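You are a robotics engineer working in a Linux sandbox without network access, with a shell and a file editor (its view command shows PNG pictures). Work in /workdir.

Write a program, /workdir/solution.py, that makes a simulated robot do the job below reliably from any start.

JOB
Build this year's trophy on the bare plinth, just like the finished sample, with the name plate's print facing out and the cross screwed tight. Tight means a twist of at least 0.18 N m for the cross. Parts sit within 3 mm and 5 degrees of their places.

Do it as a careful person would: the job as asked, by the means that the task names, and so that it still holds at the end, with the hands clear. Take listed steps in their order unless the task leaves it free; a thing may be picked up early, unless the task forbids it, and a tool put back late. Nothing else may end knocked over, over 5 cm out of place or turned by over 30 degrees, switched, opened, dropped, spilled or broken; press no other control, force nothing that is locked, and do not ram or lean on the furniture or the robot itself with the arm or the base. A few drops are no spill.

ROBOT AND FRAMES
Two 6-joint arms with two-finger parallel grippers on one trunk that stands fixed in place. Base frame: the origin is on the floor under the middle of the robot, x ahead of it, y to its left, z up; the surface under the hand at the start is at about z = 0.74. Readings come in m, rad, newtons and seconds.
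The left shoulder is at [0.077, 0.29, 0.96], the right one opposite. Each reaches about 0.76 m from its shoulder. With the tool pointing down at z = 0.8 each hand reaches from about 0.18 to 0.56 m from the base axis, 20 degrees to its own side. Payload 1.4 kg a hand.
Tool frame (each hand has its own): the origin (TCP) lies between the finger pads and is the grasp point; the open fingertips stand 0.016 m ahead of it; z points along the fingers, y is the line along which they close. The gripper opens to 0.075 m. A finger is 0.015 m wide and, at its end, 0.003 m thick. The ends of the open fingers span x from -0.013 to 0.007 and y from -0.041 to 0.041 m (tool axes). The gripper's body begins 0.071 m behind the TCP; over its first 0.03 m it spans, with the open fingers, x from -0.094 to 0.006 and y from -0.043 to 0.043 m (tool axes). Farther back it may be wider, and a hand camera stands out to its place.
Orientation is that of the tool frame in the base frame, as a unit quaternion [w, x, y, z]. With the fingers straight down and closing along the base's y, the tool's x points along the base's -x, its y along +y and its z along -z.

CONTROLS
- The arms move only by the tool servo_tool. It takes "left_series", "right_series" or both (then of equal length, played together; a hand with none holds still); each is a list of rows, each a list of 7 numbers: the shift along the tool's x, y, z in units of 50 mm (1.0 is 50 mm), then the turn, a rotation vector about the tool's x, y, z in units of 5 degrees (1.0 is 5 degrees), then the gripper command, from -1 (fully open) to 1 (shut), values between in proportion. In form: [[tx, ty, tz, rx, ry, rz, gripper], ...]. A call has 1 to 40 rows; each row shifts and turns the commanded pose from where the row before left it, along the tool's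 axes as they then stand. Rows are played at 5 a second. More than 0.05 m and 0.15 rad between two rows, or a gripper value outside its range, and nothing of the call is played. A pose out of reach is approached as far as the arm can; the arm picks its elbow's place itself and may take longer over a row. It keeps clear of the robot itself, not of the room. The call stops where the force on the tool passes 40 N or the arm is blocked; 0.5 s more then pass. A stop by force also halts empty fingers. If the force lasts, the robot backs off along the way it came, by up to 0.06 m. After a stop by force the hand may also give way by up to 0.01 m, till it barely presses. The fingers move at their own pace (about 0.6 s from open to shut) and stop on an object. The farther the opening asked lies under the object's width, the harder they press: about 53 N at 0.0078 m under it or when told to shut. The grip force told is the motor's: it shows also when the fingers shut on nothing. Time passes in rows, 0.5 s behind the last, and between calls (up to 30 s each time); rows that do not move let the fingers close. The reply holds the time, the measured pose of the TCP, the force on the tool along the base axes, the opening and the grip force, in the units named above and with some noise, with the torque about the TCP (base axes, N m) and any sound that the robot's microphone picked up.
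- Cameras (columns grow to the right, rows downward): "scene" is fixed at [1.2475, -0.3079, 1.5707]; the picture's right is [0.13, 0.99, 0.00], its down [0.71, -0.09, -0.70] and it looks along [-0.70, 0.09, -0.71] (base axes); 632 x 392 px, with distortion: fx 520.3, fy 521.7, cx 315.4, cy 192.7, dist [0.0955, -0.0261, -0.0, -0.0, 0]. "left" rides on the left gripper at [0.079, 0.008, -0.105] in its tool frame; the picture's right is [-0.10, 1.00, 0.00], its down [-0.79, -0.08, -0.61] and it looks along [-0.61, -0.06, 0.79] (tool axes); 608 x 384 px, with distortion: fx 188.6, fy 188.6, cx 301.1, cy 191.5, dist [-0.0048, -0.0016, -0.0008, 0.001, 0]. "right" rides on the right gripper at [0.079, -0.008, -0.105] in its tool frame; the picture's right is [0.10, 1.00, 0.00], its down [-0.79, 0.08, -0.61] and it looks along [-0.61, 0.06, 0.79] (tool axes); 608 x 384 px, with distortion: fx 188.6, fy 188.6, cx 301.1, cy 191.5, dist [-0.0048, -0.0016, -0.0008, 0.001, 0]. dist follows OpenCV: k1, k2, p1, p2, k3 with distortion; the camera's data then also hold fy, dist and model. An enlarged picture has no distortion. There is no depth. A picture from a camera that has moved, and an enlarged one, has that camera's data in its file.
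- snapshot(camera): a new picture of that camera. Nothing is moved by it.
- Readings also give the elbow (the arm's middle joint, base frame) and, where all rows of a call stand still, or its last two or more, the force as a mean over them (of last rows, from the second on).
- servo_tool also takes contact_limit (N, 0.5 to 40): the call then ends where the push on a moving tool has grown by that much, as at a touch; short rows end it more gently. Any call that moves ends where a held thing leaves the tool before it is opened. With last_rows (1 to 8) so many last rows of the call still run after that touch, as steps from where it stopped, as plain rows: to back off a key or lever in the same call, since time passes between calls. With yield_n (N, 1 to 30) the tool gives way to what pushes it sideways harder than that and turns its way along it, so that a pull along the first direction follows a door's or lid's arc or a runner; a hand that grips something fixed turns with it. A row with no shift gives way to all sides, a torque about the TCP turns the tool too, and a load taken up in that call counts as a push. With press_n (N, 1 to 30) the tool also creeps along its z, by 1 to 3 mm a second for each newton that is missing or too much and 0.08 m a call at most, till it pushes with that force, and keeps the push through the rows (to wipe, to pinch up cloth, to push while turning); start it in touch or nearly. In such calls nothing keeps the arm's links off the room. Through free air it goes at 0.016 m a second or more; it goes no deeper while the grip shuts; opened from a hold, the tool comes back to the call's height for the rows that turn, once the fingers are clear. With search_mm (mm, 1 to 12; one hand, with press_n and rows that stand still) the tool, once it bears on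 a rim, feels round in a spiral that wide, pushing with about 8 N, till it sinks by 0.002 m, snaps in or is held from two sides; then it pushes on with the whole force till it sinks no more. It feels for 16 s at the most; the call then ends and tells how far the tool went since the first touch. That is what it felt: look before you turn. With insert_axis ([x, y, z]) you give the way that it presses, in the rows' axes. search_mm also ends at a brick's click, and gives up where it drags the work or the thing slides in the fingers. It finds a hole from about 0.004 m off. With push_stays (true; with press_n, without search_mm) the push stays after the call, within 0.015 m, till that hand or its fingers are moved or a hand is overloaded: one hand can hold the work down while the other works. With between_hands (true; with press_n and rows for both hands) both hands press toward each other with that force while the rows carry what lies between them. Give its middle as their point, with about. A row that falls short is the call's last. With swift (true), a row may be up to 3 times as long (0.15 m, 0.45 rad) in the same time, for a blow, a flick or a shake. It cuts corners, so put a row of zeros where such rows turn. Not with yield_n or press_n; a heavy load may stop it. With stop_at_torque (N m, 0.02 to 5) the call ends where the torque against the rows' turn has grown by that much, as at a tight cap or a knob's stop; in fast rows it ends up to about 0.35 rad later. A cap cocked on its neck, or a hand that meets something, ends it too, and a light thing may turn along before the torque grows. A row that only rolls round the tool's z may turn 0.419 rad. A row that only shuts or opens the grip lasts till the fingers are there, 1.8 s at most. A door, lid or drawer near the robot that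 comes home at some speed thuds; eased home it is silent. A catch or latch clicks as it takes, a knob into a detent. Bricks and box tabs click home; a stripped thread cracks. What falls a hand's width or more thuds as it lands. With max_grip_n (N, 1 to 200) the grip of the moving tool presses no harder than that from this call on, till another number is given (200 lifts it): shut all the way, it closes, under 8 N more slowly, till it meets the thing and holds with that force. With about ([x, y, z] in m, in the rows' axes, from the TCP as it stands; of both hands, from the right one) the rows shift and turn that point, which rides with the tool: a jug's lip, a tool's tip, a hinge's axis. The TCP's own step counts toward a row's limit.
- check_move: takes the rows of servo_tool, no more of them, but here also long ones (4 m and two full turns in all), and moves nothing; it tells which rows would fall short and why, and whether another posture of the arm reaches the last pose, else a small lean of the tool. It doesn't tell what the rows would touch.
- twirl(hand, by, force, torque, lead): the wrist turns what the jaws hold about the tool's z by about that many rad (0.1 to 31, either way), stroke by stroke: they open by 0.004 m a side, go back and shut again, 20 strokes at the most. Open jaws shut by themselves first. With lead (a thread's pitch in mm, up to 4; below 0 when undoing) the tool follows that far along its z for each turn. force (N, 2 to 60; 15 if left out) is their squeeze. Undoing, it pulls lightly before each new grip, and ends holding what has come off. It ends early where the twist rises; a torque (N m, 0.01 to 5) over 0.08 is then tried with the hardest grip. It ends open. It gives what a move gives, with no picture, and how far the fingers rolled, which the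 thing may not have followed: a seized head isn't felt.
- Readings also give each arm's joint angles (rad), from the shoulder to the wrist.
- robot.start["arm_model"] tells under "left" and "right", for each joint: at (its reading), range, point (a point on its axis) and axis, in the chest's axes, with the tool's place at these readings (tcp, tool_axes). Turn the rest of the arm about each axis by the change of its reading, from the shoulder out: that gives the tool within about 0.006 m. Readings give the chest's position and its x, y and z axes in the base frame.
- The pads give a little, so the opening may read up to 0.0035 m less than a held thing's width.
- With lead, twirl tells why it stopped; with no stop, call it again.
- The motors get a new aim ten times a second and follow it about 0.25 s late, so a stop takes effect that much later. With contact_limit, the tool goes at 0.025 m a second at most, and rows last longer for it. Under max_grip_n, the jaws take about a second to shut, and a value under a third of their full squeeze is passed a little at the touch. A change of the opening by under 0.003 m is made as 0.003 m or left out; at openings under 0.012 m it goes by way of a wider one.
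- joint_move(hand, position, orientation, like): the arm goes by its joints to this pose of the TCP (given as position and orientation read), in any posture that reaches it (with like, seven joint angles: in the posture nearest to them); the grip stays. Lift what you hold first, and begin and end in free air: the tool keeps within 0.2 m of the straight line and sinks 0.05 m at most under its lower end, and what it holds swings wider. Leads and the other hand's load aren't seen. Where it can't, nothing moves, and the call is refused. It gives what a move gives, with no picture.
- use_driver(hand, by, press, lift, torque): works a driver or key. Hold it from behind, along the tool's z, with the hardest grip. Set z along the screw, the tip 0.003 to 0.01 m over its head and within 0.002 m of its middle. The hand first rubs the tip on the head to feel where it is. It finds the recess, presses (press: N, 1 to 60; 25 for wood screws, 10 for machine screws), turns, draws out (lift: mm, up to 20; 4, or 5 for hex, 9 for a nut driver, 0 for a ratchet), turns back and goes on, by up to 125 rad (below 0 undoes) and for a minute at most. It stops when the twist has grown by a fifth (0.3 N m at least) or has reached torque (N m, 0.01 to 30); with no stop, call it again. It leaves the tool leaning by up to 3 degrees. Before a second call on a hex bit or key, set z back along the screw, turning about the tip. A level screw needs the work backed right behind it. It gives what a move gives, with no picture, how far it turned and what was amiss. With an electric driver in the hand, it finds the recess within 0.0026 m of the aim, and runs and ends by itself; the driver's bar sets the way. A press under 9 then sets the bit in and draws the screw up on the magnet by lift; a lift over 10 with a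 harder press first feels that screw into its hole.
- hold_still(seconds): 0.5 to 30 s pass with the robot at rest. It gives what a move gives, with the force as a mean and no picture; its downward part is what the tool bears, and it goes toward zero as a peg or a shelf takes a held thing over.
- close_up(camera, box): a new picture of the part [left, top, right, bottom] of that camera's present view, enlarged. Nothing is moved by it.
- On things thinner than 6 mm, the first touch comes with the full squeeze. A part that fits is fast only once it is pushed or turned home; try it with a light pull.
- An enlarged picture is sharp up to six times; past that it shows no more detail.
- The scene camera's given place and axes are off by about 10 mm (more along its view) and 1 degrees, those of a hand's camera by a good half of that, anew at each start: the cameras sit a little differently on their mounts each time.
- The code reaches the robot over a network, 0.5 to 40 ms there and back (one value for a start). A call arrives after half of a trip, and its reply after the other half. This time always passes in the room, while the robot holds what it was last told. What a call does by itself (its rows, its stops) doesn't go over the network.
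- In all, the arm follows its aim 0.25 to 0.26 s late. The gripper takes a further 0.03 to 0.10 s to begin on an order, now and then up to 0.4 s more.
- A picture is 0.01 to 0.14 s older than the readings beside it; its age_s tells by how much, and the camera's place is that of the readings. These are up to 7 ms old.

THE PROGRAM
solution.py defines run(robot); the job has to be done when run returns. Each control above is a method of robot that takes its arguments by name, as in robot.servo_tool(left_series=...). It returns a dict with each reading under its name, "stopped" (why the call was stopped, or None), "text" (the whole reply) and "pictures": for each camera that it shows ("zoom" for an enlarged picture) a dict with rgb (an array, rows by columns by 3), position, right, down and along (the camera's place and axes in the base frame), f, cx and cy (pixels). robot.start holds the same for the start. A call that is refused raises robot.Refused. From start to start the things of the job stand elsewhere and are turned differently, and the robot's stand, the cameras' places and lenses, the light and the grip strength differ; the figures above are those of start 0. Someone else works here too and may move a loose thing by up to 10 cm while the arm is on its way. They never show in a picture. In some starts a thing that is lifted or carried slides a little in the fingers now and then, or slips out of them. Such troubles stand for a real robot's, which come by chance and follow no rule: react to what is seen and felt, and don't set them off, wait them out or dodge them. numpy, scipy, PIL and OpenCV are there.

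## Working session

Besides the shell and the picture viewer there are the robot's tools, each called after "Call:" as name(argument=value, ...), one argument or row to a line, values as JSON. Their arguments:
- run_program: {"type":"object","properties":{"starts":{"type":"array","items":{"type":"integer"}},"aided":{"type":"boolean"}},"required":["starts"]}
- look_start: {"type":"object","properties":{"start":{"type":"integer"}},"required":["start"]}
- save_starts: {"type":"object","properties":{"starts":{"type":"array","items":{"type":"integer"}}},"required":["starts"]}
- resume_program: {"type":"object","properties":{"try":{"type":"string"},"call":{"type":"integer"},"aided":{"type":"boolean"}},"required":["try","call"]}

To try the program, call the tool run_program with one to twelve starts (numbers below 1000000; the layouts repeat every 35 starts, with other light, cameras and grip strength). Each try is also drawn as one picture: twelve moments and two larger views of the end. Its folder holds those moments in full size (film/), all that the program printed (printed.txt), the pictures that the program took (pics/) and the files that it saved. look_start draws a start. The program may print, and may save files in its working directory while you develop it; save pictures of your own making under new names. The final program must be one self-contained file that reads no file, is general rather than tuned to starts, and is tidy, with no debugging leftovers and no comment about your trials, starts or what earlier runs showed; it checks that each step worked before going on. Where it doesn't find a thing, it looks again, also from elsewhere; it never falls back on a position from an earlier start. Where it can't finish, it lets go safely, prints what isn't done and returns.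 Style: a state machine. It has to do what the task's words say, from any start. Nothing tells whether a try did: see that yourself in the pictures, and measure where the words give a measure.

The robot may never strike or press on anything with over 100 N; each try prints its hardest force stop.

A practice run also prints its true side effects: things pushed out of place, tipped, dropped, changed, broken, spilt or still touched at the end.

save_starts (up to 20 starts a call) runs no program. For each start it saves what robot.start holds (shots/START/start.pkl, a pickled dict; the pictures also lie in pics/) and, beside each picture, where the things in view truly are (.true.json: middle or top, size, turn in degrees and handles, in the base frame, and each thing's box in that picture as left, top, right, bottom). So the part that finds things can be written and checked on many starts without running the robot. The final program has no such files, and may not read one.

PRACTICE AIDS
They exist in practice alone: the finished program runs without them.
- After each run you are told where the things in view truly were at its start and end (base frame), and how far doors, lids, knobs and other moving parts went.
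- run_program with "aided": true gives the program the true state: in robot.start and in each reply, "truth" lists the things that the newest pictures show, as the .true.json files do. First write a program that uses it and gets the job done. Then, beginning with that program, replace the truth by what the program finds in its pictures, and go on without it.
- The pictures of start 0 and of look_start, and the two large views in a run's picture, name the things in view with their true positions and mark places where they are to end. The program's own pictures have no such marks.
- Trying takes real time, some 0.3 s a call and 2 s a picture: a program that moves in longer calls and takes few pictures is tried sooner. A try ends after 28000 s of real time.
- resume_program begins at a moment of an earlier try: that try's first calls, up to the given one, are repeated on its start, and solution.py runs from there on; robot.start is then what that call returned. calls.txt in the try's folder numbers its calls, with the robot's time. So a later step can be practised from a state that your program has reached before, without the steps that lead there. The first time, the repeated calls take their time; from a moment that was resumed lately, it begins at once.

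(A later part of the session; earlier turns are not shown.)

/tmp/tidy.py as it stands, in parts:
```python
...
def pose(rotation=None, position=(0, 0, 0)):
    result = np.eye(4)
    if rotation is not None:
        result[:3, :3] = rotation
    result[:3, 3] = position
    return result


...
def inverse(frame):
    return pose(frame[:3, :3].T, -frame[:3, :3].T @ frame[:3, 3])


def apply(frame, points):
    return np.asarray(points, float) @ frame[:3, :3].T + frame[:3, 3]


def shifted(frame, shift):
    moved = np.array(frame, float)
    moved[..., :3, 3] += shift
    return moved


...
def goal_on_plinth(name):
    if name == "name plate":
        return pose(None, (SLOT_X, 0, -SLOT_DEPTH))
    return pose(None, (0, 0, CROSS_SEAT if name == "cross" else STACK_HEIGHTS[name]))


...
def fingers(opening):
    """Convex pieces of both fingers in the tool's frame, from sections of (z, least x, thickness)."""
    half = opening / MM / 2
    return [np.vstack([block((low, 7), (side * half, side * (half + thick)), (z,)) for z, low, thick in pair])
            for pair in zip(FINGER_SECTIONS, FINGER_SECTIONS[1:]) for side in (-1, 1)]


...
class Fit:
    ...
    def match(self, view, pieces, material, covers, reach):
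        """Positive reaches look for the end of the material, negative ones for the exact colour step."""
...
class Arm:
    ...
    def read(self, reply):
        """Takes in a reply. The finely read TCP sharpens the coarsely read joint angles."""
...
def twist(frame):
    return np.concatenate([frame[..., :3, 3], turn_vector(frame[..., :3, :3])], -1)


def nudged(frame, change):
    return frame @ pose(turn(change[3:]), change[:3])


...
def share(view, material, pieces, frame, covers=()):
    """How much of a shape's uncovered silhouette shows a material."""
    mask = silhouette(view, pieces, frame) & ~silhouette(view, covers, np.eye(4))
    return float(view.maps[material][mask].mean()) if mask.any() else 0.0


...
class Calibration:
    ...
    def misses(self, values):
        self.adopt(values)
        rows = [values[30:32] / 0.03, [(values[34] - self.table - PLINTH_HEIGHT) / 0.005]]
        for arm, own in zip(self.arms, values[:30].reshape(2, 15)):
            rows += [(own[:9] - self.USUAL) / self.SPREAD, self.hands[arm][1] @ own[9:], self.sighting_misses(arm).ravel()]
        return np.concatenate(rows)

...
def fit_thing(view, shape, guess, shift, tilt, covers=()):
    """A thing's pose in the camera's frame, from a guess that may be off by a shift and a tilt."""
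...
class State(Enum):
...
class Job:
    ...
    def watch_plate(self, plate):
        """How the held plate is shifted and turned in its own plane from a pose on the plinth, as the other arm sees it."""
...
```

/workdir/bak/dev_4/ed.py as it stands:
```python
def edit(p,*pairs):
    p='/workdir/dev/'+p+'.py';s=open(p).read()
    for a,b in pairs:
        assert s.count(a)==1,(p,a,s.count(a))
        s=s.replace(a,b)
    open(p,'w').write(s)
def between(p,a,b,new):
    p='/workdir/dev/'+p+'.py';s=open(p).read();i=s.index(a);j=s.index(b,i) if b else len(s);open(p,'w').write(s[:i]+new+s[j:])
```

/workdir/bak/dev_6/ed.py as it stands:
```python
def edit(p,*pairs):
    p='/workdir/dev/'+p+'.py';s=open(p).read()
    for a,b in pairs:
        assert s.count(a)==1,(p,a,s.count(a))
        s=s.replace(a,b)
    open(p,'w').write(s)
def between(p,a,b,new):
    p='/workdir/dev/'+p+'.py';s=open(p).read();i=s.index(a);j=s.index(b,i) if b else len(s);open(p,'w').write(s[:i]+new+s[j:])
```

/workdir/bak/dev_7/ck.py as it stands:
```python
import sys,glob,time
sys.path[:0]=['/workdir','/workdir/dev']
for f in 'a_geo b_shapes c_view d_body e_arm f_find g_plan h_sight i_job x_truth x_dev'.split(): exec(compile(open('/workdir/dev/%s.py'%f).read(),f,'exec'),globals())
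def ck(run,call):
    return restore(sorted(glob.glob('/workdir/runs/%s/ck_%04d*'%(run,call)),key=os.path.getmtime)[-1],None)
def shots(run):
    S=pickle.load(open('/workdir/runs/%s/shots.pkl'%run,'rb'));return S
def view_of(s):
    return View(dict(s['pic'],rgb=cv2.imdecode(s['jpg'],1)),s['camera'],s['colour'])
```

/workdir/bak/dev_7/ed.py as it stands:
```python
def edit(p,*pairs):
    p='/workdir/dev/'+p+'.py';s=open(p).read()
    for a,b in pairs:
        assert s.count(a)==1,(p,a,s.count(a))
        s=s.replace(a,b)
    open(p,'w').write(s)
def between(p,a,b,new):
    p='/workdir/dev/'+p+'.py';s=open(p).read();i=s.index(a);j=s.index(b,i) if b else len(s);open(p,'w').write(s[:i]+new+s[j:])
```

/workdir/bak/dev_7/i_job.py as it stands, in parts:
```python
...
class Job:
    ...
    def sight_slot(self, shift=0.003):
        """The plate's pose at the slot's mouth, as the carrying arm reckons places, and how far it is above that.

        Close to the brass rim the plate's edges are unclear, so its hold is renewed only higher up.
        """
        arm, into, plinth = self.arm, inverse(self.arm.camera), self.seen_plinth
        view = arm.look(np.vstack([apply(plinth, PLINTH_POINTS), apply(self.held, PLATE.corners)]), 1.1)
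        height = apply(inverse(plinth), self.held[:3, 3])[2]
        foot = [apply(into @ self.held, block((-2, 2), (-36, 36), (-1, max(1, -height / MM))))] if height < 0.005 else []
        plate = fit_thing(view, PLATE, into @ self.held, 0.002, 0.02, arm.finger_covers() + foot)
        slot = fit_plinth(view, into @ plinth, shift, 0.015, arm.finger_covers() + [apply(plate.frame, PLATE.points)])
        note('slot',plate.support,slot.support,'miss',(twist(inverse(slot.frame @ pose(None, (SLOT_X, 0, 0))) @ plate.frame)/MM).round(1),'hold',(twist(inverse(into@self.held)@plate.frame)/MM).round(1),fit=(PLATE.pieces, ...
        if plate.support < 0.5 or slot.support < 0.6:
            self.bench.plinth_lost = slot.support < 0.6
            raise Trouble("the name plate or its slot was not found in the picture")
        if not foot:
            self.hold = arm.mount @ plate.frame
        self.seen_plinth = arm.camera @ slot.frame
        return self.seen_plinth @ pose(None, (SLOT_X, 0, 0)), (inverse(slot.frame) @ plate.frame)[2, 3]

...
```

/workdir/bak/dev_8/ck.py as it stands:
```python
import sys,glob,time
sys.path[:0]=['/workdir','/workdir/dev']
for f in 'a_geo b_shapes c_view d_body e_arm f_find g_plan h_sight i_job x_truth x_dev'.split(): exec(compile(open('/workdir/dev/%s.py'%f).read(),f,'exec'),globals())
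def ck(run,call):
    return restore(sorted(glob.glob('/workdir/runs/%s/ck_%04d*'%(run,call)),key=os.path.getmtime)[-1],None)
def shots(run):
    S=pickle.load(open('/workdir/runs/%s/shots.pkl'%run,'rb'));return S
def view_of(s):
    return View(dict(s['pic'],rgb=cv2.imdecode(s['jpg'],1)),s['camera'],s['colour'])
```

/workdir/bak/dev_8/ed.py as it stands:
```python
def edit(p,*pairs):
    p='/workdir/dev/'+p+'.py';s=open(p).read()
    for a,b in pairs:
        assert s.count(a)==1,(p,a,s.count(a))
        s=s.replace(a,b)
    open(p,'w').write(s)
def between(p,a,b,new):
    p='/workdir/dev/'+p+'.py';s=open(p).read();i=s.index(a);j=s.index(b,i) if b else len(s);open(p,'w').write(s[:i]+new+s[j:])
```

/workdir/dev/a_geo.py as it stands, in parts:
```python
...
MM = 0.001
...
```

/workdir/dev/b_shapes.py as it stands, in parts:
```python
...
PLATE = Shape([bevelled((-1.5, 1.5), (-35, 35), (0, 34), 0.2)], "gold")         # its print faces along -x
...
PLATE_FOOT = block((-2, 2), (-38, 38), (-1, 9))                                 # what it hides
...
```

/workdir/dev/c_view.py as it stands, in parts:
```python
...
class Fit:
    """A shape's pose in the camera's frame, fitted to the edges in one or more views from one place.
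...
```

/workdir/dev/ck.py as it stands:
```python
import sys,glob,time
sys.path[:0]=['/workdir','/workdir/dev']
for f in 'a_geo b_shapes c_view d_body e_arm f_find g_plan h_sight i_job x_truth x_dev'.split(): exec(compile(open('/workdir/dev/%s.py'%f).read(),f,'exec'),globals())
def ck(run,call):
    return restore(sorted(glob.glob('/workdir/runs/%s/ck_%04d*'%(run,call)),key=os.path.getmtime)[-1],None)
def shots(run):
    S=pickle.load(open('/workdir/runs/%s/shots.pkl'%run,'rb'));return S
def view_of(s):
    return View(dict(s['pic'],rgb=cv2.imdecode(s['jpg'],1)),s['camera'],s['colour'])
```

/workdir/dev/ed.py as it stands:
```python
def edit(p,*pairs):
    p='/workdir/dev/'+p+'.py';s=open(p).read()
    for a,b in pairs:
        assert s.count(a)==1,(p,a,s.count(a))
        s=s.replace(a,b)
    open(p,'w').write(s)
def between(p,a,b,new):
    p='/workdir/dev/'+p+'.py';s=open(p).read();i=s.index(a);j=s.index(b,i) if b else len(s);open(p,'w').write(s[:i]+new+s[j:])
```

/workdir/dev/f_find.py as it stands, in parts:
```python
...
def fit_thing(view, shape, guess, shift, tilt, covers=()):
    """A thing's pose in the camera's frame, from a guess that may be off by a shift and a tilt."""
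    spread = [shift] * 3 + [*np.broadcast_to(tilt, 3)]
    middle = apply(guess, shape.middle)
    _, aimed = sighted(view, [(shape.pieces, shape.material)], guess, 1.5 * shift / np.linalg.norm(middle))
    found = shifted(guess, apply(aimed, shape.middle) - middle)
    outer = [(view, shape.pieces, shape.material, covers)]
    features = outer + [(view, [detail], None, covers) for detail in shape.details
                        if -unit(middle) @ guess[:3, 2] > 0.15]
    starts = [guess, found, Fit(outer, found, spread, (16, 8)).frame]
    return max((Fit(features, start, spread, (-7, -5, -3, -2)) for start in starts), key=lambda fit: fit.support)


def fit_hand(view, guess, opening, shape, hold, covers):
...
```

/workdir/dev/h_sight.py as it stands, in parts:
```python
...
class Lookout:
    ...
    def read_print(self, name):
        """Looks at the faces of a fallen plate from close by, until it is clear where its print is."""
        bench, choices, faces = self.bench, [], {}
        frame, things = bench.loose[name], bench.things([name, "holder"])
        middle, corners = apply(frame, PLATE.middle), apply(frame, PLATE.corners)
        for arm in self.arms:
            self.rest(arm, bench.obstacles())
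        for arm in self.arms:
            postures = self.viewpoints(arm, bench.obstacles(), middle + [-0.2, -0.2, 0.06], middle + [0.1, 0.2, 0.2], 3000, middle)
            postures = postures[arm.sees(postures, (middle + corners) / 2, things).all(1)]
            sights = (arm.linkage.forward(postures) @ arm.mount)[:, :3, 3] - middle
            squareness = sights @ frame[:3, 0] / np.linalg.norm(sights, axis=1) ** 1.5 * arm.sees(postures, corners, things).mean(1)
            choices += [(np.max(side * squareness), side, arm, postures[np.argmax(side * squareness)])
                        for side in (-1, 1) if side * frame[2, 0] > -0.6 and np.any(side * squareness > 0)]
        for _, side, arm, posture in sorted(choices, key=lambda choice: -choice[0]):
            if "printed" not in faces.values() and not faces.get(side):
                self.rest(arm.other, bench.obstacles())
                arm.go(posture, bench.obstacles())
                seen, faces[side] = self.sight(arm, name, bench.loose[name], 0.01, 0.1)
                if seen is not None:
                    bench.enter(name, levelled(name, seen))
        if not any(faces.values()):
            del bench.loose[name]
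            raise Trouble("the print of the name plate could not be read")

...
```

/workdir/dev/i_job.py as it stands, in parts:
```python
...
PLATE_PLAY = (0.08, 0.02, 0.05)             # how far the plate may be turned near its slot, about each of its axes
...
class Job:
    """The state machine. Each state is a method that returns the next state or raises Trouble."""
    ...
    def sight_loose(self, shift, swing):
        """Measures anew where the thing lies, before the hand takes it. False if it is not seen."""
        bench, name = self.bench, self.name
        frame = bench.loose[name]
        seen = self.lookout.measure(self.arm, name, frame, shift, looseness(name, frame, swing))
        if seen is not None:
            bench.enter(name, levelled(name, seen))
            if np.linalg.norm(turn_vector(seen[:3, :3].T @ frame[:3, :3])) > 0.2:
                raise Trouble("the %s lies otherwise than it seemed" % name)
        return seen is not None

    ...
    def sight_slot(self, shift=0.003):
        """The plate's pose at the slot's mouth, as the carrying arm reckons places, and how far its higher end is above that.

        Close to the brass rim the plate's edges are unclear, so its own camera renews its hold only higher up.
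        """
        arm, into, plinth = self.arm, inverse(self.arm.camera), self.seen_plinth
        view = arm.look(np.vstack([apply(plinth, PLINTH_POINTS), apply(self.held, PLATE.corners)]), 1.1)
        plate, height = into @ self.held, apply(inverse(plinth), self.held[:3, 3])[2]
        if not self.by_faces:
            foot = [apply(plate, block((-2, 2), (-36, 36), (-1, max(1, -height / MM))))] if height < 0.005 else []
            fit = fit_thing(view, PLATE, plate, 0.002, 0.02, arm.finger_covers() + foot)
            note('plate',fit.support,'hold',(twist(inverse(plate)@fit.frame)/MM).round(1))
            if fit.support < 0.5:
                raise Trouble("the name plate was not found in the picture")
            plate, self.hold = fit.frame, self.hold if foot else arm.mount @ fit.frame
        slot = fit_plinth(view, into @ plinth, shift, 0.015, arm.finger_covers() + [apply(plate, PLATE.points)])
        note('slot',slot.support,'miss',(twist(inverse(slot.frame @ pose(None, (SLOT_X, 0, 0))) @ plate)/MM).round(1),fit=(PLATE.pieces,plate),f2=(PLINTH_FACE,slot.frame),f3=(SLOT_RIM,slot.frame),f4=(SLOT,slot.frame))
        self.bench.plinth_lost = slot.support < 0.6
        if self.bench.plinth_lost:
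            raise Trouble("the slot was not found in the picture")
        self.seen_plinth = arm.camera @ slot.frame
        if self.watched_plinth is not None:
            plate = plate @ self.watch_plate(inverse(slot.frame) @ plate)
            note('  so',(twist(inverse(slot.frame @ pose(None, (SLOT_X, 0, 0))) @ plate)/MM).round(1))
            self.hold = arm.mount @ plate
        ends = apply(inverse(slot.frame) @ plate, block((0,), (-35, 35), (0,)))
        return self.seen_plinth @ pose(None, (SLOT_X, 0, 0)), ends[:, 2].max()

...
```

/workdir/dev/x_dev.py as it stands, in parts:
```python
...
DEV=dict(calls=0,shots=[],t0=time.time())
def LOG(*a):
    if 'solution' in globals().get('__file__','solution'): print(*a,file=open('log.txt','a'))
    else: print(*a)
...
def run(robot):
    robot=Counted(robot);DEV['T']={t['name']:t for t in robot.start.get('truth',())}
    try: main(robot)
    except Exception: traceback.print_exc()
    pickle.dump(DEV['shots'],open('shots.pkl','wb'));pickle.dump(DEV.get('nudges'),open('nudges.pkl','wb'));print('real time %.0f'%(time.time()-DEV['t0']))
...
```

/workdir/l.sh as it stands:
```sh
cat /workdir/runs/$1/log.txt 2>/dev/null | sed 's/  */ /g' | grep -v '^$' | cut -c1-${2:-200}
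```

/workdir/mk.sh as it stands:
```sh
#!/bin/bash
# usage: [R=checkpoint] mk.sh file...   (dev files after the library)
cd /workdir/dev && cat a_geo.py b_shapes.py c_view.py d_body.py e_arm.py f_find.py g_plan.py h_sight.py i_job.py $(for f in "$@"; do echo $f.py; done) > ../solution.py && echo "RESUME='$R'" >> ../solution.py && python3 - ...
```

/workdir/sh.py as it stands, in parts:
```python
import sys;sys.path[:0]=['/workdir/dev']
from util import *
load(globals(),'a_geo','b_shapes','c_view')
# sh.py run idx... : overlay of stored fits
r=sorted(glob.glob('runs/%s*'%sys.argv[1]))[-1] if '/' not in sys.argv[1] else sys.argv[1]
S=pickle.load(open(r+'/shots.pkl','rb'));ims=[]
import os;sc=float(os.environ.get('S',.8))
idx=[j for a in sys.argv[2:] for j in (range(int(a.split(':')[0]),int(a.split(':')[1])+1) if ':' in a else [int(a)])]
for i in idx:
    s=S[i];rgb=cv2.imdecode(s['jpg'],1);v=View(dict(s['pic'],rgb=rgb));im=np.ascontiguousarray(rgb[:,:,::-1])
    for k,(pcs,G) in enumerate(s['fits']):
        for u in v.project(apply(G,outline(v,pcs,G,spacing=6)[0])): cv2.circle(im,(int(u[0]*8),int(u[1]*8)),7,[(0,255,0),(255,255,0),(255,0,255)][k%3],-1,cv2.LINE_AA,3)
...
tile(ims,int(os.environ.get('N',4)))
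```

View /workdir/v/a.png

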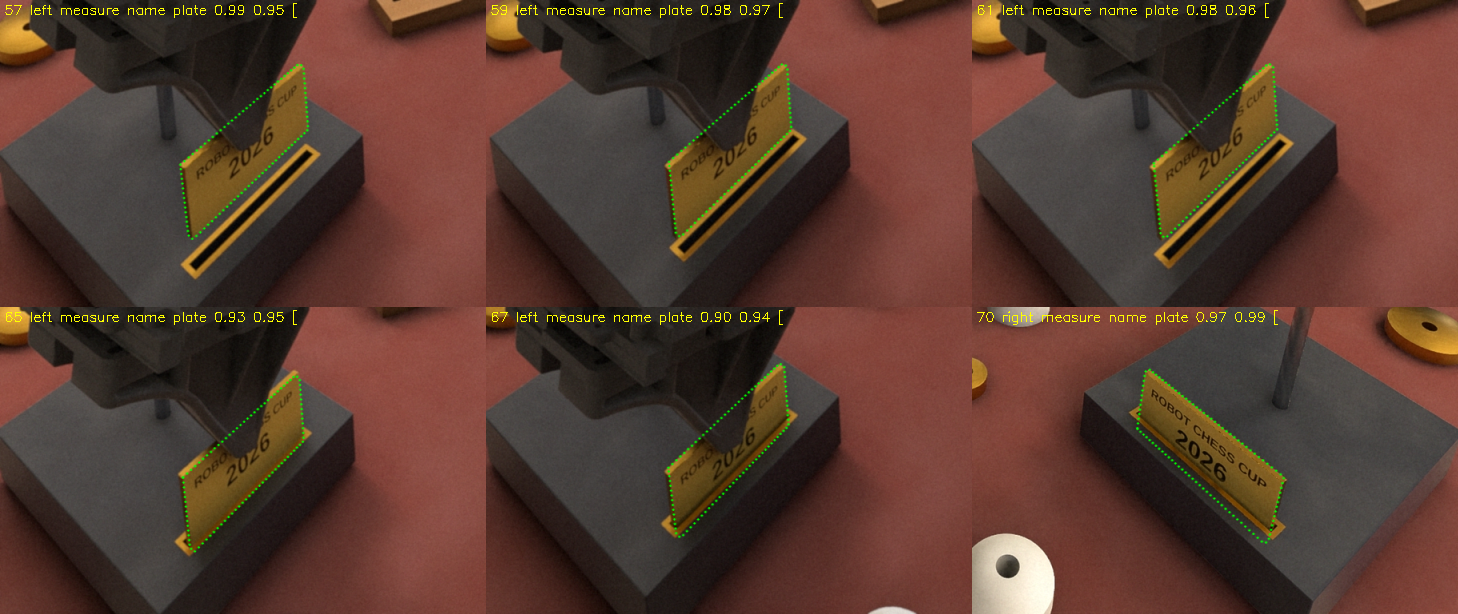

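```bash
cd /workdir && cat > dev/t75.py <<'EOF'
from ed import *
edit('i_job',
('''        Close to the brass rim the plate's edges are unclear, so its own camera renews its hold only higher up.
''','''        Close to the brass rim the plate's edges are unclear, so its hold is renewed only higher up.
'''),
('''        if self.watched_plinth is not None:
            plate = plate @ self.watch_plate(inverse(slot.frame) @ plate)
''','''        if self.watched_plinth is not None and not 0 < height < 0.009:
            plate = plate @ self.watch_plate(inverse(slot.frame) @ plate)
'''),
('''            self.hold = arm.mount @ plate
        ends''','''            self.hold = self.hold if height <= 0 else arm.mount @ plate
        ends'''))
EOF
cd dev && python3 t75.py; cd .. && cat > dev/e32.py <<'EOF'
STOP_AFTER=6
def peek(J,n): pass
_choose=Job.choose
Job.choose=lambda J: State.DONE if 'name plate' in J.bench.built else _choose(J)
_wp=Job.watch_plate
def wp(J,plate):
    C=_wp(J,plate);k=int(J.bench.plinth[0,3]*1e7)%4;e=(.003,-.003)[k%2]
    if J.picks['name plate']==1 and J.misses['name plate']==0:
        LOG('   inject',k)
        if plate[2,3]>.004: return C@pose(None,(0,e,0))
        if k<3: return shifted(np.eye(4),(0,0,-.006))
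    return C
Job.watch_plate=wp
def main(robot):
    J=Job(robot);J.run();print('picks',J.picks['name plate'],'misses',J.misses['name plate'],'calls',DEV['calls'],J.bench.built,'width %.4f'%J.width)
EOF
./mk.sh x_truth x_dev e32
```

```text
(no output)
```

Call:
run_program(
  starts=[246,259,262,281,294,297],
)

```text
start 246: the program ran to its end; ended at 209 s after 184 calls; force stops 0; side effects: none; picture: runs/060_start246/film.png
truly, at the start (base frame, m): round foot middle [0.336, -0.229, 0.747], turned 10.0 degrees; large ring middle [0.239, -0.11, 0.745], turned -56.0 degrees; cone middle [0.274, 0.227, 0.753], turned 137.0 degrees; medium ring middle [0.553, -0.033, 0.745], turned 83.0 degrees; stem middle [0.251, 0.115, 0.757], turned 72.0 degrees; small ring middle [0.399, 0.208, 0.745], turned -176.0 degrees; collar middle [0.532, 0.142, 0.747], turned 3.0 degrees; neck middle [0.449, -0.253, 0.747], turned -14.0 degrees; crown middle [0.468, 0.121, 0.756], turned 98.0 degrees; name plate middle [0.534, -0.293, 0.76], turned -98.0 degrees; cross middle [0.262, -0.228, 0.748], turned 128.0 degrees; plate holder middle [0.534, -0.293, 0.746], turned -98.0 degrees
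truly, at the end (base frame, m): round foot middle [0.336, -0.229, 0.747], turned 10.0 degrees; large ring middle [0.239, -0.11, 0.745], turned -56.0 degrees; cone middle [0.274, 0.227, 0.753], turned 137.0 degrees; medium ring middle [0.553, -0.033, 0.745], turned 83.0 degrees; stem middle [0.251, 0.115, 0.757], turned 72.0 degrees; small ring middle [0.399, 0.208, 0.745], turned -176.0 degrees; collar middle [0.532, 0.142, 0.747], turned 3.0 degrees; neck middle [0.449, -0.253, 0.747], turned -14.0 degrees; crown middle [0.468, 0.121, 0.756], turned 98.0 degrees; name plate middle [0.318, -0.009, 0.778], turned -90.0 degrees; cross middle [0.262, -0.228, 0.748], turned 128.0 degrees; bare plinth middle [0.37, -0.01, 0.84], turned -90.0 degrees; plate holder middle [0.534, -0.293, 0.746], turned -98.0 degrees
picks 1 misses 1 calls 184 ['name plate'] width 0.0025
real time 183

start 259: the program ran to its end; ended at 201 s after 154 calls; force stops 0; side effects: none; picture: runs/060_start259/film.png
truly, at the start (base frame, m): round foot middle [0.539, -0.298, 0.747], turned -144.0 degrees; large ring middle [0.533, -0.069, 0.745], turned -11.0 degrees; cone middle [0.343, 0.098, 0.753], turned -165.0 degrees; medium ring middle [0.302, -0.408, 0.745], turned 32.0 degrees; stem middle [0.215, -0.251, 0.757], turned -154.0 degrees; small ring middle [0.278, 0.061, 0.745], turned -13.0 degrees; collar middle [0.267, 0.133, 0.747], turned 165.0 degrees; neck middle [0.439, -0.191, 0.747], turned -67.0 degrees; crown middle [0.224, -0.047, 0.756], turned 29.0 degrees; name plate middle [0.348, -0.26, 0.76], turned -118.0 degrees; cross middle [0.441, -0.427, 0.748], turned 2.0 degrees; plate holder middle [0.348, -0.26, 0.746], turned -118.0 degrees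; bare plinth middle [0.37, -0.06, 0.84], turned -90.0 degrees; sample sign middle [0.603, 0.23, 0.76], turned -90.0 degrees; finished trophy middle [0.671, 0.028, 0.857], turned -74.0 degrees
truly, at the end (base frame, m): round foot middle [0.539, -0.298, 0.747], turned -144.0 degrees; large ring middle [0.533, -0.069, 0.745], turned -11.0 degrees; cone middle [0.343, 0.098, 0.753], turned -165.0 degrees; medium ring middle [0.302, -0.408, 0.745], turned 32.0 degrees; stem middle [0.215, -0.251, 0.757], turned -154.0 degrees; small ring middle [0.278, 0.061, 0.745], turned -13.0 degrees; collar middle [0.267, 0.133, 0.747], turned 165.0 degrees; neck middle [0.439, -0.191, 0.747], turned -67.0 degrees; crown middle [0.224, -0.047, 0.756], turned 29.0 degrees; name plate middle [0.318, -0.062, 0.783], turned -90.0 degrees; cross middle [0.441, -0.427, 0.748], turned 2.0 degrees; bare plinth middle [0.37, -0.06, 0.84], turned -90.0 degrees; plate holder middle [0.349, -0.26, 0.746], turned -118.0 degrees; finished trophy middle [0.671, 0.028, 0.857], turned -74.0 degrees; sample sign middle [0.603, 0.23, 0.76], turned -90.0 degrees
picks 1 misses 0 calls 154 ['name plate'] width 0.0024
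real time 163

start 262: the program ran to its end; ended at 287 s after 224 calls; force stops 0; side effects: none; picture: runs/060_start262/film.png
truly, at the start (base frame, m): round foot middle [0.493, -0.231, 0.747], turned -114.0 degrees; large ring middle [0.347, 0.299, 0.745], turned -11.0 degrees; cone middle [0.562, 0.157, 0.753], turned 50.0 degrees; medium ring middle [0.384, -0.144, 0.745], turned -103.0 degrees; stem middle [0.212, -0.336, 0.757], turned -47.0 degrees; small ring middle [0.215, 0.004, 0.745], turned 41.0 degrees; collar middle [0.314, 0.127, 0.747], turned 117.0 degrees; neck middle [0.501, -0.002, 0.747], turned 57.0 degrees; crown middle [0.195, 0.127, 0.756], turned -143.0 degrees; name plate middle [0.35, -0.293, 0.76], turned -90.0 degrees; cross middle [0.294, -0.207, 0.748], turned -43.0 degrees; plate holder middle [0.35, -0.293, 0.746], turned -90.0 degrees; bare plinth middle [0.37, -0.01, 0.84], turned -90.0 degrees
truly, at the end (base frame, m): round foot middle [0.493, -0.231, 0.747], turned -114.0 degrees; large ring middle [0.347, 0.299, 0.745], turned -11.0 degrees; cone middle [0.562, 0.157, 0.753], turned 50.0 degrees; medium ring middle [0.384, -0.144, 0.745], turned -103.0 degrees; stem middle [0.212, -0.336, 0.757], turned -47.0 degrees; small ring middle [0.215, 0.004, 0.745], turned 41.0 degrees; collar middle [0.314, 0.127, 0.747], turned 117.0 degrees; neck middle [0.501, -0.002, 0.747], turned 57.0 degrees; crown middle [0.195, 0.127, 0.756], turned -143.0 degrees; name plate middle [0.318, -0.011, 0.778], turned -90.0 degrees; cross middle [0.294, -0.207, 0.748], turned -43.0 degrees; bare plinth middle [0.37, -0.01, 0.84], turned -90.0 degrees; plate holder middle [0.352, -0.293, 0.746], turned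 -90.0 degrees
Trouble in VERIFY: the name plate is not in its place
picks 2 misses 0 calls 224 ['name plate'] width 0.0024
real time 233

start 281: the program ran to its end; ended at 206 s after 177 calls; force stops 0; side effects: none; picture: runs/060_start281/film.png
truly, at the start (base frame, m): round foot middle [0.336, -0.229, 0.747], turned 10.0 degrees; large ring middle [0.239, -0.11, 0.745], turned -56.0 degrees; cone middle [0.274, 0.227, 0.753], turned 137.0 degrees; medium ring middle [0.553, -0.033, 0.745], turned 83.0 degrees; stem middle [0.251, 0.116, 0.757], turned 72.0 degrees; small ring middle [0.399, 0.208, 0.745], turned -176.0 degrees; collar middle [0.532, 0.142, 0.747], turned 3.0 degrees; neck middle [0.449, -0.253, 0.747], turned -14.0 degrees; crown middle [0.468, 0.121, 0.756], turned 98.0 degrees; name plate middle [0.534, -0.293, 0.76], turned -98.0 degrees; cross middle [0.262, -0.228, 0.748], turned 128.0 degrees; bare plinth middle [0.37, -0.01, 0.84], turned -90.0 degrees; sample sign middle [0.602, 0.28, 0.76], turned -90.0 degrees; plate holder middle [0.534, -0.293, 0.746], turned -98.0 degrees; finished trophy middle [0.676, 0.053, 0.857], turned -122.0 degrees
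truly, at the end (base frame, m): round foot middle [0.336, -0.229, 0.747], turned 10.0 degrees; large ring middle [0.239, -0.11, 0.745], turned -56.0 degrees; cone middle [0.274, 0.227, 0.753], turned 137.0 degrees; medium ring middle [0.553, -0.033, 0.745], turned 83.0 degrees; stem middle [0.251, 0.116, 0.757], turned 72.0 degrees; small ring middle [0.399, 0.208, 0.745], turned -176.0 degrees; collar middle [0.532, 0.142, 0.747], turned 3.0 degrees; neck middle [0.449, -0.253, 0.747], turned -14.0 degrees; crown middle [0.468, 0.121, 0.756], turned 98.0 degrees; name plate middle [0.318, -0.01, 0.778], turned -90.0 degrees; cross middle [0.262, -0.228, 0.748], turned 128.0 degrees; bare plinth middle [0.37, -0.01, 0.84], turned -90.0 degrees
picks 1 misses 1 calls 177 ['name plate'] width 0.0025
real time 187

start 294: the program ran to its end; ended at 378 s after 310 calls; force stops 0; side effects: none; picture: runs/060_start294/film.png
truly, at the start (base frame, m): round foot middle [0.539, -0.298, 0.747], turned -144.0 degrees; large ring middle [0.533, -0.069, 0.745], turned -11.0 degrees; cone middle [0.343, 0.098, 0.753], turned -165.0 degrees; medium ring middle [0.302, -0.408, 0.745], turned 32.0 degrees; stem middle [0.215, -0.251, 0.757], turned -154.0 degrees; small ring middle [0.278, 0.061, 0.745], turned -13.0 degrees; collar middle [0.267, 0.133, 0.747], turned 165.0 degrees; neck middle [0.439, -0.191, 0.747], turned -67.0 degrees; crown middle [0.224, -0.047, 0.756], turned 29.0 degrees; name plate middle [0.348, -0.26, 0.76], turned -118.0 degrees; cross middle [0.441, -0.427, 0.748], turned 2.0 degrees; plate holder middle [0.348, -0.26, 0.746], turned -118.0 degrees; bare plinth middle [0.37, -0.06, 0.84], turned -90.0 degrees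; sample sign middle [0.603, 0.23, 0.76], turned -90.0 degrees; finished trophy middle [0.671, 0.028, 0.857], turned -74.0 degrees
truly, at the end (base frame, m): round foot middle [0.539, -0.298, 0.747], turned -144.0 degrees; large ring middle [0.533, -0.069, 0.745], turned -11.0 degrees; cone middle [0.343, 0.098, 0.753], turned -165.0 degrees; medium ring middle [0.302, -0.408, 0.745], turned 32.0 degrees; stem middle [0.215, -0.251, 0.757], turned -154.0 degrees; small ring middle [0.278, 0.061, 0.745], turned -13.0 degrees; collar middle [0.267, 0.133, 0.747], turned 165.0 degrees; neck middle [0.439, -0.191, 0.747], turned -67.0 degrees; crown middle [0.224, -0.047, 0.756], turned 29.0 degrees; name plate middle [0.318, -0.061, 0.778], turned -90.0 degrees; cross middle [0.441, -0.427, 0.748], turned 2.0 degrees; plate holder middle [0.349, -0.26, 0.746], turned -118.0 degrees; bare plinth middle [0.37, -0.06, 0.84], turned -90.0 degrees
Trouble in VERIFY: the name plate is not in its place
Trouble in READ_PLATE: the print of the name plate could not be read
Trouble in READ_PLATE: the print of the name plate could not be read
picks 2 misses 1 calls 310 ['name plate'] width 0.0025
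real time 328

start 297: the program ran to its end; ended at 458 s after 340 calls; force stops 0; side effects: none; picture: runs/060_start297/film.png
truly, at the start (base frame, m): round foot middle [0.493, -0.231, 0.747], turned -114.0 degrees; large ring middle [0.347, 0.299, 0.745], turned -11.0 degrees; cone middle [0.562, 0.157, 0.753], turned 50.0 degrees; medium ring middle [0.384, -0.144, 0.745], turned -103.0 degrees; stem middle [0.212, -0.336, 0.757], turned -47.0 degrees; small ring middle [0.215, 0.004, 0.745], turned 41.0 degrees; collar middle [0.314, 0.127, 0.747], turned 117.0 degrees; neck middle [0.501, -0.002, 0.747], turned 57.0 degrees; crown middle [0.195, 0.127, 0.756], turned -143.0 degrees; name plate middle [0.35, -0.293, 0.76], turned -90.0 degrees; cross middle [0.294, -0.207, 0.748], turned -43.0 degrees; bare plinth middle [0.37, -0.01, 0.84], turned -90.0 degrees; plate holder middle [0.35, -0.293, 0.746], turned -90.0 degrees; sample sign middle [0.603, 0.28, 0.76], turned -90.0 degrees
truly, at the end (base frame, m): round foot middle [0.493, -0.231, 0.747], turned -114.0 degrees; large ring middle [0.347, 0.299, 0.745], turned -11.0 degrees; cone middle [0.562, 0.157, 0.753], turned 50.0 degrees; medium ring middle [0.384, -0.144, 0.745], turned -103.0 degrees; stem middle [0.212, -0.336, 0.757], turned -47.0 degrees; small ring middle [0.207, 0.007, 0.745], turned 32.0 degrees; collar middle [0.314, 0.127, 0.747], turned 117.0 degrees; neck middle [0.501, -0.002, 0.747], turned 57.0 degrees; crown middle [0.195, 0.127, 0.756], turned -143.0 degrees; name plate middle [0.318, -0.01, 0.778], turned -90.0 degrees; cross middle [0.294, -0.207, 0.748], turned -43.0 degrees; bare plinth middle [0.37, -0.01, 0.84], turned -90.0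 degrees; plate holder middle [0.351, -0.293, 0.746], turned -90.0 degrees; sample sign middle [0.603, 0.28, 0.76], turned -90.0 degrees
Trouble in VERIFY: the name plate is not in its place
picks 4 misses 0 calls 340 ['name plate'] width 0.0024
real time 405
```

```bash
cd /workdir && sh l.sh 060_start259 150 | tail -12; echo; sh l.sh 060_start294 130 | awk '/VERIFY/{n++} n>0{print}' | head -70; echo; sh l.sh 060_start297 150 | awk '/VERIFY/{n++} n>0{print}' | grep -E "==|pick|relay|TROUBLE|fallen|sweep|print [0-9]{3}"| head -50
```

```text
138[52] so [ 0. 2.1 -8.5 0.1 -1.7 -2.2]
141[52] == VERIFY name plate
142[53] plinth 0.96 [ 0.93 -0.26 -0.61 -1.78 -1.39 -4.06]
144[53] watch 187 False 3.00 [ 0.26 0.15 -0.09] 113.42
147[54] plinth 0.95 [ 0.21 0.89 -0.14 -2.05 -1.28 0.21]
148[55] measure name plate 0.98 1.00 [ 3.7 -0.9 0.1 -141. 7.3 -16. ]
148[55] print 1167.98 -1.00 0.28 0.00 1.0
150[55] watch 493 True 1.46 [ 0.15 -0.05 -0.1 ] 67.58
153[56] plinth 0.97 [-1.1 0.27 0.37 -0.22 4.53 0.89]
154[57] measure name plate 0.82 1.00 [ 1.1 -2.4 1.5 -41.2 1.8 27.7]
154[57] print 1033.89 -1.00 0.23 0.01 1.0
154[57] == CHOOSE name plate

150[55] == VERIFY name plate
151[56] plinth 0.95 [ 0.01 -1.67 -0.26 -4.07 -0.57 -1.64]
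153[56] watch 159 True 2.54 [ 0.24 0.17 -0.13] 113.22
156[57] plinth 0.97 [ 0.37 0.39 0.03 -1.66 0.67 0.44]
157[58] measure name plate 0.73 0.94 [ 1.3 0.8 1.3 65.7 0.4 -44.7]
157[58] print 1075.95 -1.00 0.23 0.01 0.9889222
159[58] watch 473 True 1.72 [ 0.16 -0.05 -0.11] 67.39
162[59] plinth 0.99 [-0.83 0.28 0.45 -0.98 4.53 1.15]
163[60] measure name plate 0.89 0.99 [ 2. 3.6 -1.5 66.5 1. -30.1]
163[60] print 1156.92 -1.00 0.32 0.01 1.0
163[60] TROUBLE the name plate is not in its place
163[60] == RECOVER name plate
169[60] == CHOOSE name plate
169[60] == READ_PLATE name plate
173[60] TROUBLE the print of the name plate could not be read
173[60] == RECOVER name plate
179[60] == CHOOSE name plate
186[61] gone neck
187[62] identify [('round foot', 0.22)]
187[62] survey left [0.25 0.2 1.14] 1133.00 10 [[0.6004305221490791, 0.23596768039379815]]
193[66] identify [('round foot', 0.24)]
193[66] clutter [0.61 0.24 0.83 0.04 0.06 0. 0. ]
193[66] survey left [0.22 0.22 1.14] 430.75 10 [[0.5966840934003977, 0.23738784757184536]]
198[69] identify [('collar', 0.37), ('cone', 0.19)]
198[69] survey left [0.36 0.25 1.13] 249.12 10 [[0.5985829061898716, 0.2020779703529995]]
206[73] identify [('neck', 0.95)]
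206[73] survey right [ 0.24 -0.35 1.15] 167.42 11 
210[75] fallen name plate 1.60 [1.11, 1.24, 1.59, 1.6] [ 0.31 -0.05 0.77] [-0.45 0.89 -0.04]
210[75] survey right [ 0.18 -0.28 1.08] 73.72 12 
210[75] == READ_PLATE name plate
212[75] TROUBLE the print of the name plate could not be read
212[75] == RECOVER name plate
218[75] == CHOOSE name plate
228[79] survey right [ 0.27 -0.34 1.11] 1170.00 11 
234[81] fallen name plate 1.30 [1.2, 1.3, 0.57] [ 0.34 -0.07 0.74] [-0.44 -0.03 0.9 ]
234[81] survey left [0.17 0.09 1.12] 476.65 11 
240[83] fallen name plate 1.77 [1.15, 1.21, 1.66, 1.76, 1.77, 0.89] [ 0.31 -0.05 0.77] [-0.04 0.08 1. ]
240[83] survey right [ 0.17 -0.27 1.1 ] 189.65 12 
240[83] == READ_PLATE name plate
245[84] measure name plate 0.70 0.90 [ 2.4 0.2 -6.1 51.2 15.3 18. ]
245[84] print 2121.95 -1.00 0.27 0.00 0.8736032
245[84] == PICK name plate
245[84] pick name plate right -12.00 90.19 2.64 0.02 up [-0.05 0.13 0.99] at [ 0.31 -0.05 0.77] pad [-0. 0. 26.]
250[86] measure name plate 0.00 0.07 [-0. -0. 0. 0. 0. 0.]
253[87] measure name plate 0.87 0.90 [-1.8 -0. -0.1 -0.1 3.9 -2.3]
253[87] print 54.29 1.00 0.00 0.02 0.68225706
257[87] settle [-0.3 -0.5 -0.7 -0.3 0.1 -0. ]
258[87] closed 2.50 3.28
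260[87] == ROUTE name plate
261[88] measure name plate 0.98 0.96 [-0.3 -1.9 -0.7 12.1 1.3 -1.9]
261[88] print 49.46 1.00 0.05 0.04 0.8068043
261[88] == INSERT_PLATE name plate
261[88] watch 4 False 8.23 [-0.07 -0.42 -0.07] 90.31
264[89] plinth 0.99 [-1.02 2.01 0.08 4.03 -0.77 -0.33]
267[90] measure name plate 0.97 0.98 [ 0. -1.6 2.8 -5.7 -3.4 -9. ]
267[90] print 69.89 1.00 0.05 0.01 0.72095037
268[91] slot 0.99 miss [-0.2 3.8 40.1 5.8 -3.6 -2.7]
269[92] measure name plate 0.85 0.09 [ -0.2 0.9 -1.9 -16.2 4.7 5.4]
269[92] watched [0.28 0.87 0.4 ] None
269[92] so [-0.2 3.8 40.1 5.8 -3.6 -2.7]
272[93] slot 0.98 miss [ 0.5 0.8 10.9 2.9 1.9 -0.3]
273[94] measure name plate 0.81 0.23 [ 0. 0.9 -1.4 -5.2 1.7 0.5]
273[94] watched [0.27 0.85 0.45] None
273[94] so [ 0.5 0.8 10.9 2.9 1.9 -0.3]
274[94] settle [-0.3 0.2 -0.1 0.3 -0.4 0.1]
275[95] slot 0.98 miss [ 2. 2.7 6.3 8.5 -1.7 0.1]
278[96] slot 0.99 miss [ 0.6 0.8 2.3 -1.6 5. 0.1]
281[97] slot 0.98 miss [ 1. 0.6 2.8 -15.8 -14.3 10.6]
284[98] measure name plate 0.91 0.98 [ 0.3 1.2 -0.4 -8.1 0.2 -5.4]
284[98] print 47.65 1.00 0.00 0.00 0.71145296

154[57] == VERIFY name plate
167[62] TROUBLE the name plate is not in its place
167[62] == RECOVER name plate
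173[62] == CHOOSE name plate
181[64] fallen name plate 1.95 [1.95, 1.95, 1.95, 1.95, 1.95, 1.95, 1.54, 1.56, 0.81, 0.66, 0.74, 0.58] [ 0.25 -0.01 0.74] [-1. -0.02 -0. ]
183[66] == READ_PLATE name plate
188[67] print 2112.71 -1.00 0.00 0.24 1.0
188[67] == PICK name plate
188[67] pick name plate left -3.00 -22.29 37.80 0.07 up [-1. -0. 0.] at [0.22 0.01 0.74] pad [-3.94 -0. 24. ]
193[69] print 3283.39 -1.00 0.27 0.00 1.0
196[70] print 4665.73 -1.00 0.29 0.00 1.0
207[70] == ROUTE name plate
208[71] print 6336.93 -1.00 0.29 0.00 0.9991852
208[71] == SET_DOWN name plate
208[71] relay [0.47 0.25 0.74] -2.71 -120.13
211[72] print 6163.01 -1.00 0.28 0.00 1.0
220[74] fallen name plate 1.94 [1.94, 1.94, 1.94, 1.94, 1.6, 1.64, 1.94, 1.94, 1.59, 1.61] [0.47 0.26 0.74] [-1. -0.01 -0.06]
221[75] == CHOOSE name plate
221[75] == READ_PLATE name plate
226[76] print 3073.20 -1.00 0.23 0.00 0.9892937
226[76] == PICK name plate
226[76] pick name plate right 48.00 60.29 22.37 0.07 up [-1. -0. -0.] at [0.46 0.26 0.74] pad [-4.94 -0. 24. ]
233[78] print 1253.16 -1.00 0.29 0.00 1.0
236[79] print 705.54 -1.00 0.13 0.00 0.09490905
250[79] == ROUTE name plate
251[80] print 781.25 -1.00 0.10 0.00 0.009292274
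251[80] == SET_DOWN name plate
251[80] relay [ 0.46 -0.44 0.74] -41.55 79.87
254[81] print 764.39 -1.00 0.15 0.00 0.88316
266[86] fallen name plate 1.26 [1.21, 1.2, 1.2, 1.2, 1.26, 1.13] [ 0.71 -0.5 0.77] [-0.02 1. 0.05]
268[88] == CHOOSE name plate
289[97] fallen name plate 1.74 [1.58, 1.73, 1.73, 1.25, 1.51, 1.48, 1.37, 1.42, 1.74] [ 0.46 -0.44 0.74] [-0. 0.01 1. ]
289[97] == READ_PLATE name plate
294[98] print 2530.51 1.00 0.33 0.00 1.0
294[98] == PICK name plate
294[98] pick name plate right 12.00 -7.82 2.90 0.02 up [0. 0. 1.] at [ 0.46 -0.44 0.74] pad [ 0. 0. 24.15]
299[100] print 174.27 1.00 0.00 0.00 0.026886763
302[101] print 170.13 1.00 0.00 0.00 0.015628375
306[101] == ROUTE name plate
307[102] print 263.53 1.00 0.00 0.00 0.005808142
307[102] == INSERT_PLATE name plate
314[105] print 214.94 1.00 0.00 0.00 0.0
316[107] print 1518.19 -1.00 0.23 0.00 0.9997814
320[109] print 1352.98 -1.00 0.21 0.00 0.9966016
326[112] print 1294.36 -1.00 0.20 0.00 0.9941195
330[114] print 1243.27 -1.00 0.20 0.00 0.9936102
333[114] == VERIFY name plate
340[117] print 1102.36 -1.00 0.29 0.00 1.0
340[117] == CHOOSE name plate
```

```bash
cd /workdir && cat > dev/t75.py <<'EOF'
from ed import *
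edit('f_find',
('''    starts = [guess, found, Fit(outer, found, spread, (16, 8)).frame]
''','''    starts = [guess, found, Fit(outer, found, spread, (16, 8)).frame]
    if shape is PLATE and spread[3] > 0.05:         # one of its ends may stand higher
        starts += [nudged(guess, (0, 0, 0.004, roll, 0, 0)) for roll in (-0.12, 0.12)]
'''))
edit('h_sight',
('''        frame, things = bench.loose[name], bench.things([name, "holder"])
        middle, corners = apply(frame, PLATE.middle), apply(frame, PLATE.corners)
''','''        frame = bench.loose[name]
        middle, corners = apply(frame, PLATE.middle), apply(frame, PLATE.corners)
        things = bench.things([name, "holder", "plinth"] if middle[2] > bench.plinth[2, 3] else [name, "holder"])
'''))
EOF
cd dev && python3 t75.py; cd .. && cat > dev/t78.py <<'EOF'
from ck import *
import re
for run in sorted(glob.glob('runs/05[89]_start*')+glob.glob('runs/060_start*')):
    S=shots(run[5:]);L=open(run+'/log.txt').read().split('\n');state=''
    for l in L:
        if ' == ' in l: state=l.split(' == ')[1]
        m=re.match(r'\d+\[(\d+)\] measure name plate',l)
        if m and (state=='VERIFY name plate' or state.startswith('INSPECT')):
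            i=int(m.group(1));pl=S[i-1]['fits'][0][1];v=view_of(S[i]);g=pl@goal_on_plinth('name plate')
            cov=[apply(inverse(S[i]['mount']),p) for p in fingers(S[i]['w'])]+[apply(g,PLATE_FOOT)]
            f=fit_thing(v,PLATE,g,.003,PLATE_PLAY,cov)
            print(run[5:],i,state[:4],'%.2f %.2f'%(f.support,share(v,'gold',PLATE.pieces,f.frame,cov)),(twist(inverse(g)@f.frame)/MM).round(1))
EOF
OMP_NUM_THREADS=1 python3 dev/t78.py
```

```text
058_start105 64 VERI 1.00 0.97 [-0.2  0.3 -0.1 -3.5 -2.5 -7.3]
058_start106 61 VERI 0.99 0.99 [-0.2 -0.1  0.5 -1.  -3.   3. ]
058_start108 52 VERI 0.08 0.08 [ 2.7 -3.6  2.7 -7.5 -0.1  1.3]
058_start108 54 VERI 0.07 0.24 [ 0.1  0.1  0.1 -3.4  0.1  4.9]
058_start108 56 VERI 0.00 0.22 [0. 0. 0. 0. 0. 0.]
058_start108 102 VERI 0.98 1.00 [   3.3   -3.2    1.3 -132.    -3.4    0.6]
058_start109 72 VERI 0.99 0.98 [-0.3  0.5 -0.   1.  -0.8  1.2]
058_start112 52 VERI 0.00 0.11 [0. 0. 0. 0. 0. 0.]
058_start112 54 VERI 0.00 0.19 [0. 0. 0. 0. 0. 0.]
058_start112 56 VERI 0.00 0.21 [0. 0. 0. 0. 0. 0.]
058_start112 104 VERI 1.00 0.99 [-0.2  0.5 -0.1 -0.  -1.7 -2.1]
058_start117 44 VERI 0.00 0.11 [0. 0. 0. 0. 0. 0.]
058_start117 46 VERI 0.00 0.30 [0. 0. 0. 0. 0. 0.]
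058_start117 48 VERI 0.00 0.19 [0. 0. 0. 0. 0. 0.]
058_start118 59 VERI 1.00 0.95 [-0.2  0.1 -0.2 -3.3  0.5 -6.2]
058_start119 49 VERI 0.10 0.27 [-0.9 -0.6 -0.8 14.6 -1.8 -2.9]
058_start119 51 VERI 0.13 0.37 [ 0.5  0.1  0.2 -0.7  0.6 -3. ]
058_start119 108 VERI 1.00 0.99 [ -0.1   0.6   0.2   0.2  -0.5 -10.1]
058_start121 60 VERI 0.98 0.96 [ 0.1  0.7 -0.2 -0.8  0.7  2.3]
058_start122 46 VERI 0.00 0.67 [-0.2  0.3 -0.1 -3.6 -0.2 -3.3]
058_start122 48 VERI 0.08 0.78 [-0.2  0.   0.1 -5.9 -0.1 -6.6]
058_start122 111 VERI 0.93 0.98 [  2.5   3.3   1.2 100.9  -7.1 -22.9]
058_start124 69 VERI 0.99 0.99 [ 0.2 -0.5  0.3  1.8  0.9  1.6]
058_start125 80 VERI 1.00 0.98 [ 0.1 -0.1 -0.2 -0.1 -4.4  0.3]
059_start246 65 VERI 0.99 0.99 [-0.1  0.3  0.1 -1.8 -2.8  3.8]
059_start259 70 VERI 0.97 0.99 [  0.9   0.6  -1.  -23.1   4.9 -23.2]
059_start260 53 VERI 0.99 0.99 [ 0.5  0.7 -0.1  2.3 -6.   2.2]
059_start262 59 VERI 0.98 0.99 [-0.2  0.2  0.6 -1.2 -3.6 -3.8]
059_start281 61 VERI 1.00 0.99 [ 0.1  0.   0.3 -2.3 -0.9 -3.1]
059_start294 62 VERI 0.97 1.00 [  1.2   0.7  -1.4 -15.8   6.  -18.1]
059_start295 53 VERI 1.00 0.98 [ 0.2  0.7  0.  -0.9 -3.6 -4.1]
059_start297 61 VERI 0.99 0.99 [-0.  -0.2  0.3 -2.1 -2.8 -2.8]
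060_start246 72 VERI 0.99 0.99 [-0.1  0.7 -0.2  2.  -2.5 -3.3]
060_start259 55 VERI 0.98 1.00 [   3.7   -0.9    0.1 -141.     7.3  -16. ]
060_start259 57 VERI 0.82 1.00 [  1.1  -2.4   1.5 -41.2   1.8  27.7]
060_start262 58 VERI 1.00 0.99 [   2.2   -1.2    1.3 -110.3  -11.3   18.9]
060_start262 60 VERI 0.81 1.00 [  1.4  -2.2   2.1 -47.    2.5  38.7]
060_start262 79 VERI 0.99 0.99 [ -0.3  -0.5   1.4  -5.9  -3.2 -11. ]
060_start281 71 VERI 0.99 0.99 [-0.2  0.3  0.1  0.2 -0.9 -4.1]
060_start294 58 VERI 0.73 0.94 [  1.3   0.8   1.3  65.7   0.4 -44.7]
060_start294 60 VERI 0.89 0.99 [  2.    3.6  -1.5  66.5   1.  -30.1]
060_start294 110 VERI 0.99 0.99 [-0.9 -1.3  1.  -5.2 -3.5 -0.1]
060_start297 60 VERI 0.00 0.15 [0. 0. 0. 0. 0. 0.]
060_start297 62 VERI 0.42 0.37 [ -4.5   0.6  -1.7 -14.9  -4.9  -5.5]
060_start297 117 VERI 0.99 0.99 [ 0.  -0.2  0.1  3.  -1.  -5.6]
```

```bash
cd /workdir && cat dev/c_view.py | sed -n '/^class Fit/,$p'; S=1 N=3 python3 sh.py runs/060_start259 55 57 && cp v/a.png v/b.png && S=1 N=3 python3 sh.py runs/060_start294 58 60 && python3 -c "
import cv2,numpy as np
a=cv2.imread('v/a.png');b=cv2.imread('v/b.png');cv2.imwrite('v/a.png',np.vstack([b[:,:1216],a[:,:1216]]))"
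```

```text
class Fit:
    """A shape's pose in the camera's frame, fitted to the edges in one or more views from one place.

    features: (view, convex pieces, material or None, covers) for each outline that is to be matched.
    spread: how far the guess may be off, along and about the shape's own axes.
    """

    def __init__(self, features, guess, spread, reaches=(24, 12, 6, -3, -2)):
        self.frame, self.support, self.error = guess, 0.0, np.inf
        self.covariance = np.diag(np.square(spread))
        change = np.zeros(6)
        for reach in reaches:
            matches = [self.match(*feature, reach) for feature in features]
            if sum(np.count_nonzero(match[-1] > 0.3) for match in matches) < 12:
                self.support = 0.0
                return
            for _ in range(4):
                slopes, misses, weights = (np.concatenate(part) for part in
                                           zip(*(self.linearise(*match) for match in matches)))
                scale = max(0.6, abs(reach) / 4)
                trust = weights / (1 + (misses / scale) ** 2) ** 2 / (2.5 * scale) ** 2
                information = (slopes.T * trust) @ slopes + np.diag(1 / np.square(spread))
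                change += np.linalg.solve(information, (slopes.T * trust) @ misses - change / np.square(spread))
                self.frame = guess @ pose(turn(change[3:]), change[:3])
        self.covariance = np.linalg.inv(information)
        close = (np.abs(misses) < 1.2) & (weights > 0.3)
        self.support = float(close.mean())
        self.error = float(np.sqrt(np.mean(misses[close] ** 2))) if close.any() else np.inf

    def match(self, view, pieces, material, covers, reach):
        """Positive reaches look for the end of the material, negative ones for the exact colour step."""
        points, normals = outline(view, pieces, self.frame, covers)
        pixels = view.project(apply(self.frame, points))
        if not len(points):
            offsets = weights = np.zeros(0)
        elif reach > 0 and material:
            offsets, weights = view.material_edges(pixels, normals, material, reach)
            weights = np.where(weights > 0.3, weights, 0.0)
        else:
            offsets, weights = view.colour_edges(pixels, normals, abs(reach))
        return view, points, normals, pixels + offsets[:, None] * normals, weights

    def linearise(self, view, points, normals, targets, weights):
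        seen = apply(self.frame, points)
        depth = np.maximum(seen[:, 2:], 0.005)
        along = view.focal / depth * np.c_[normals, -np.sum(normals * seen[:, :2], 1) / depth[:, 0]]
        along = along @ self.frame[:3, :3]
        return np.c_[along, np.cross(points, along)], np.sum((targets - view.project(seen)) * normals, 1), weights
```

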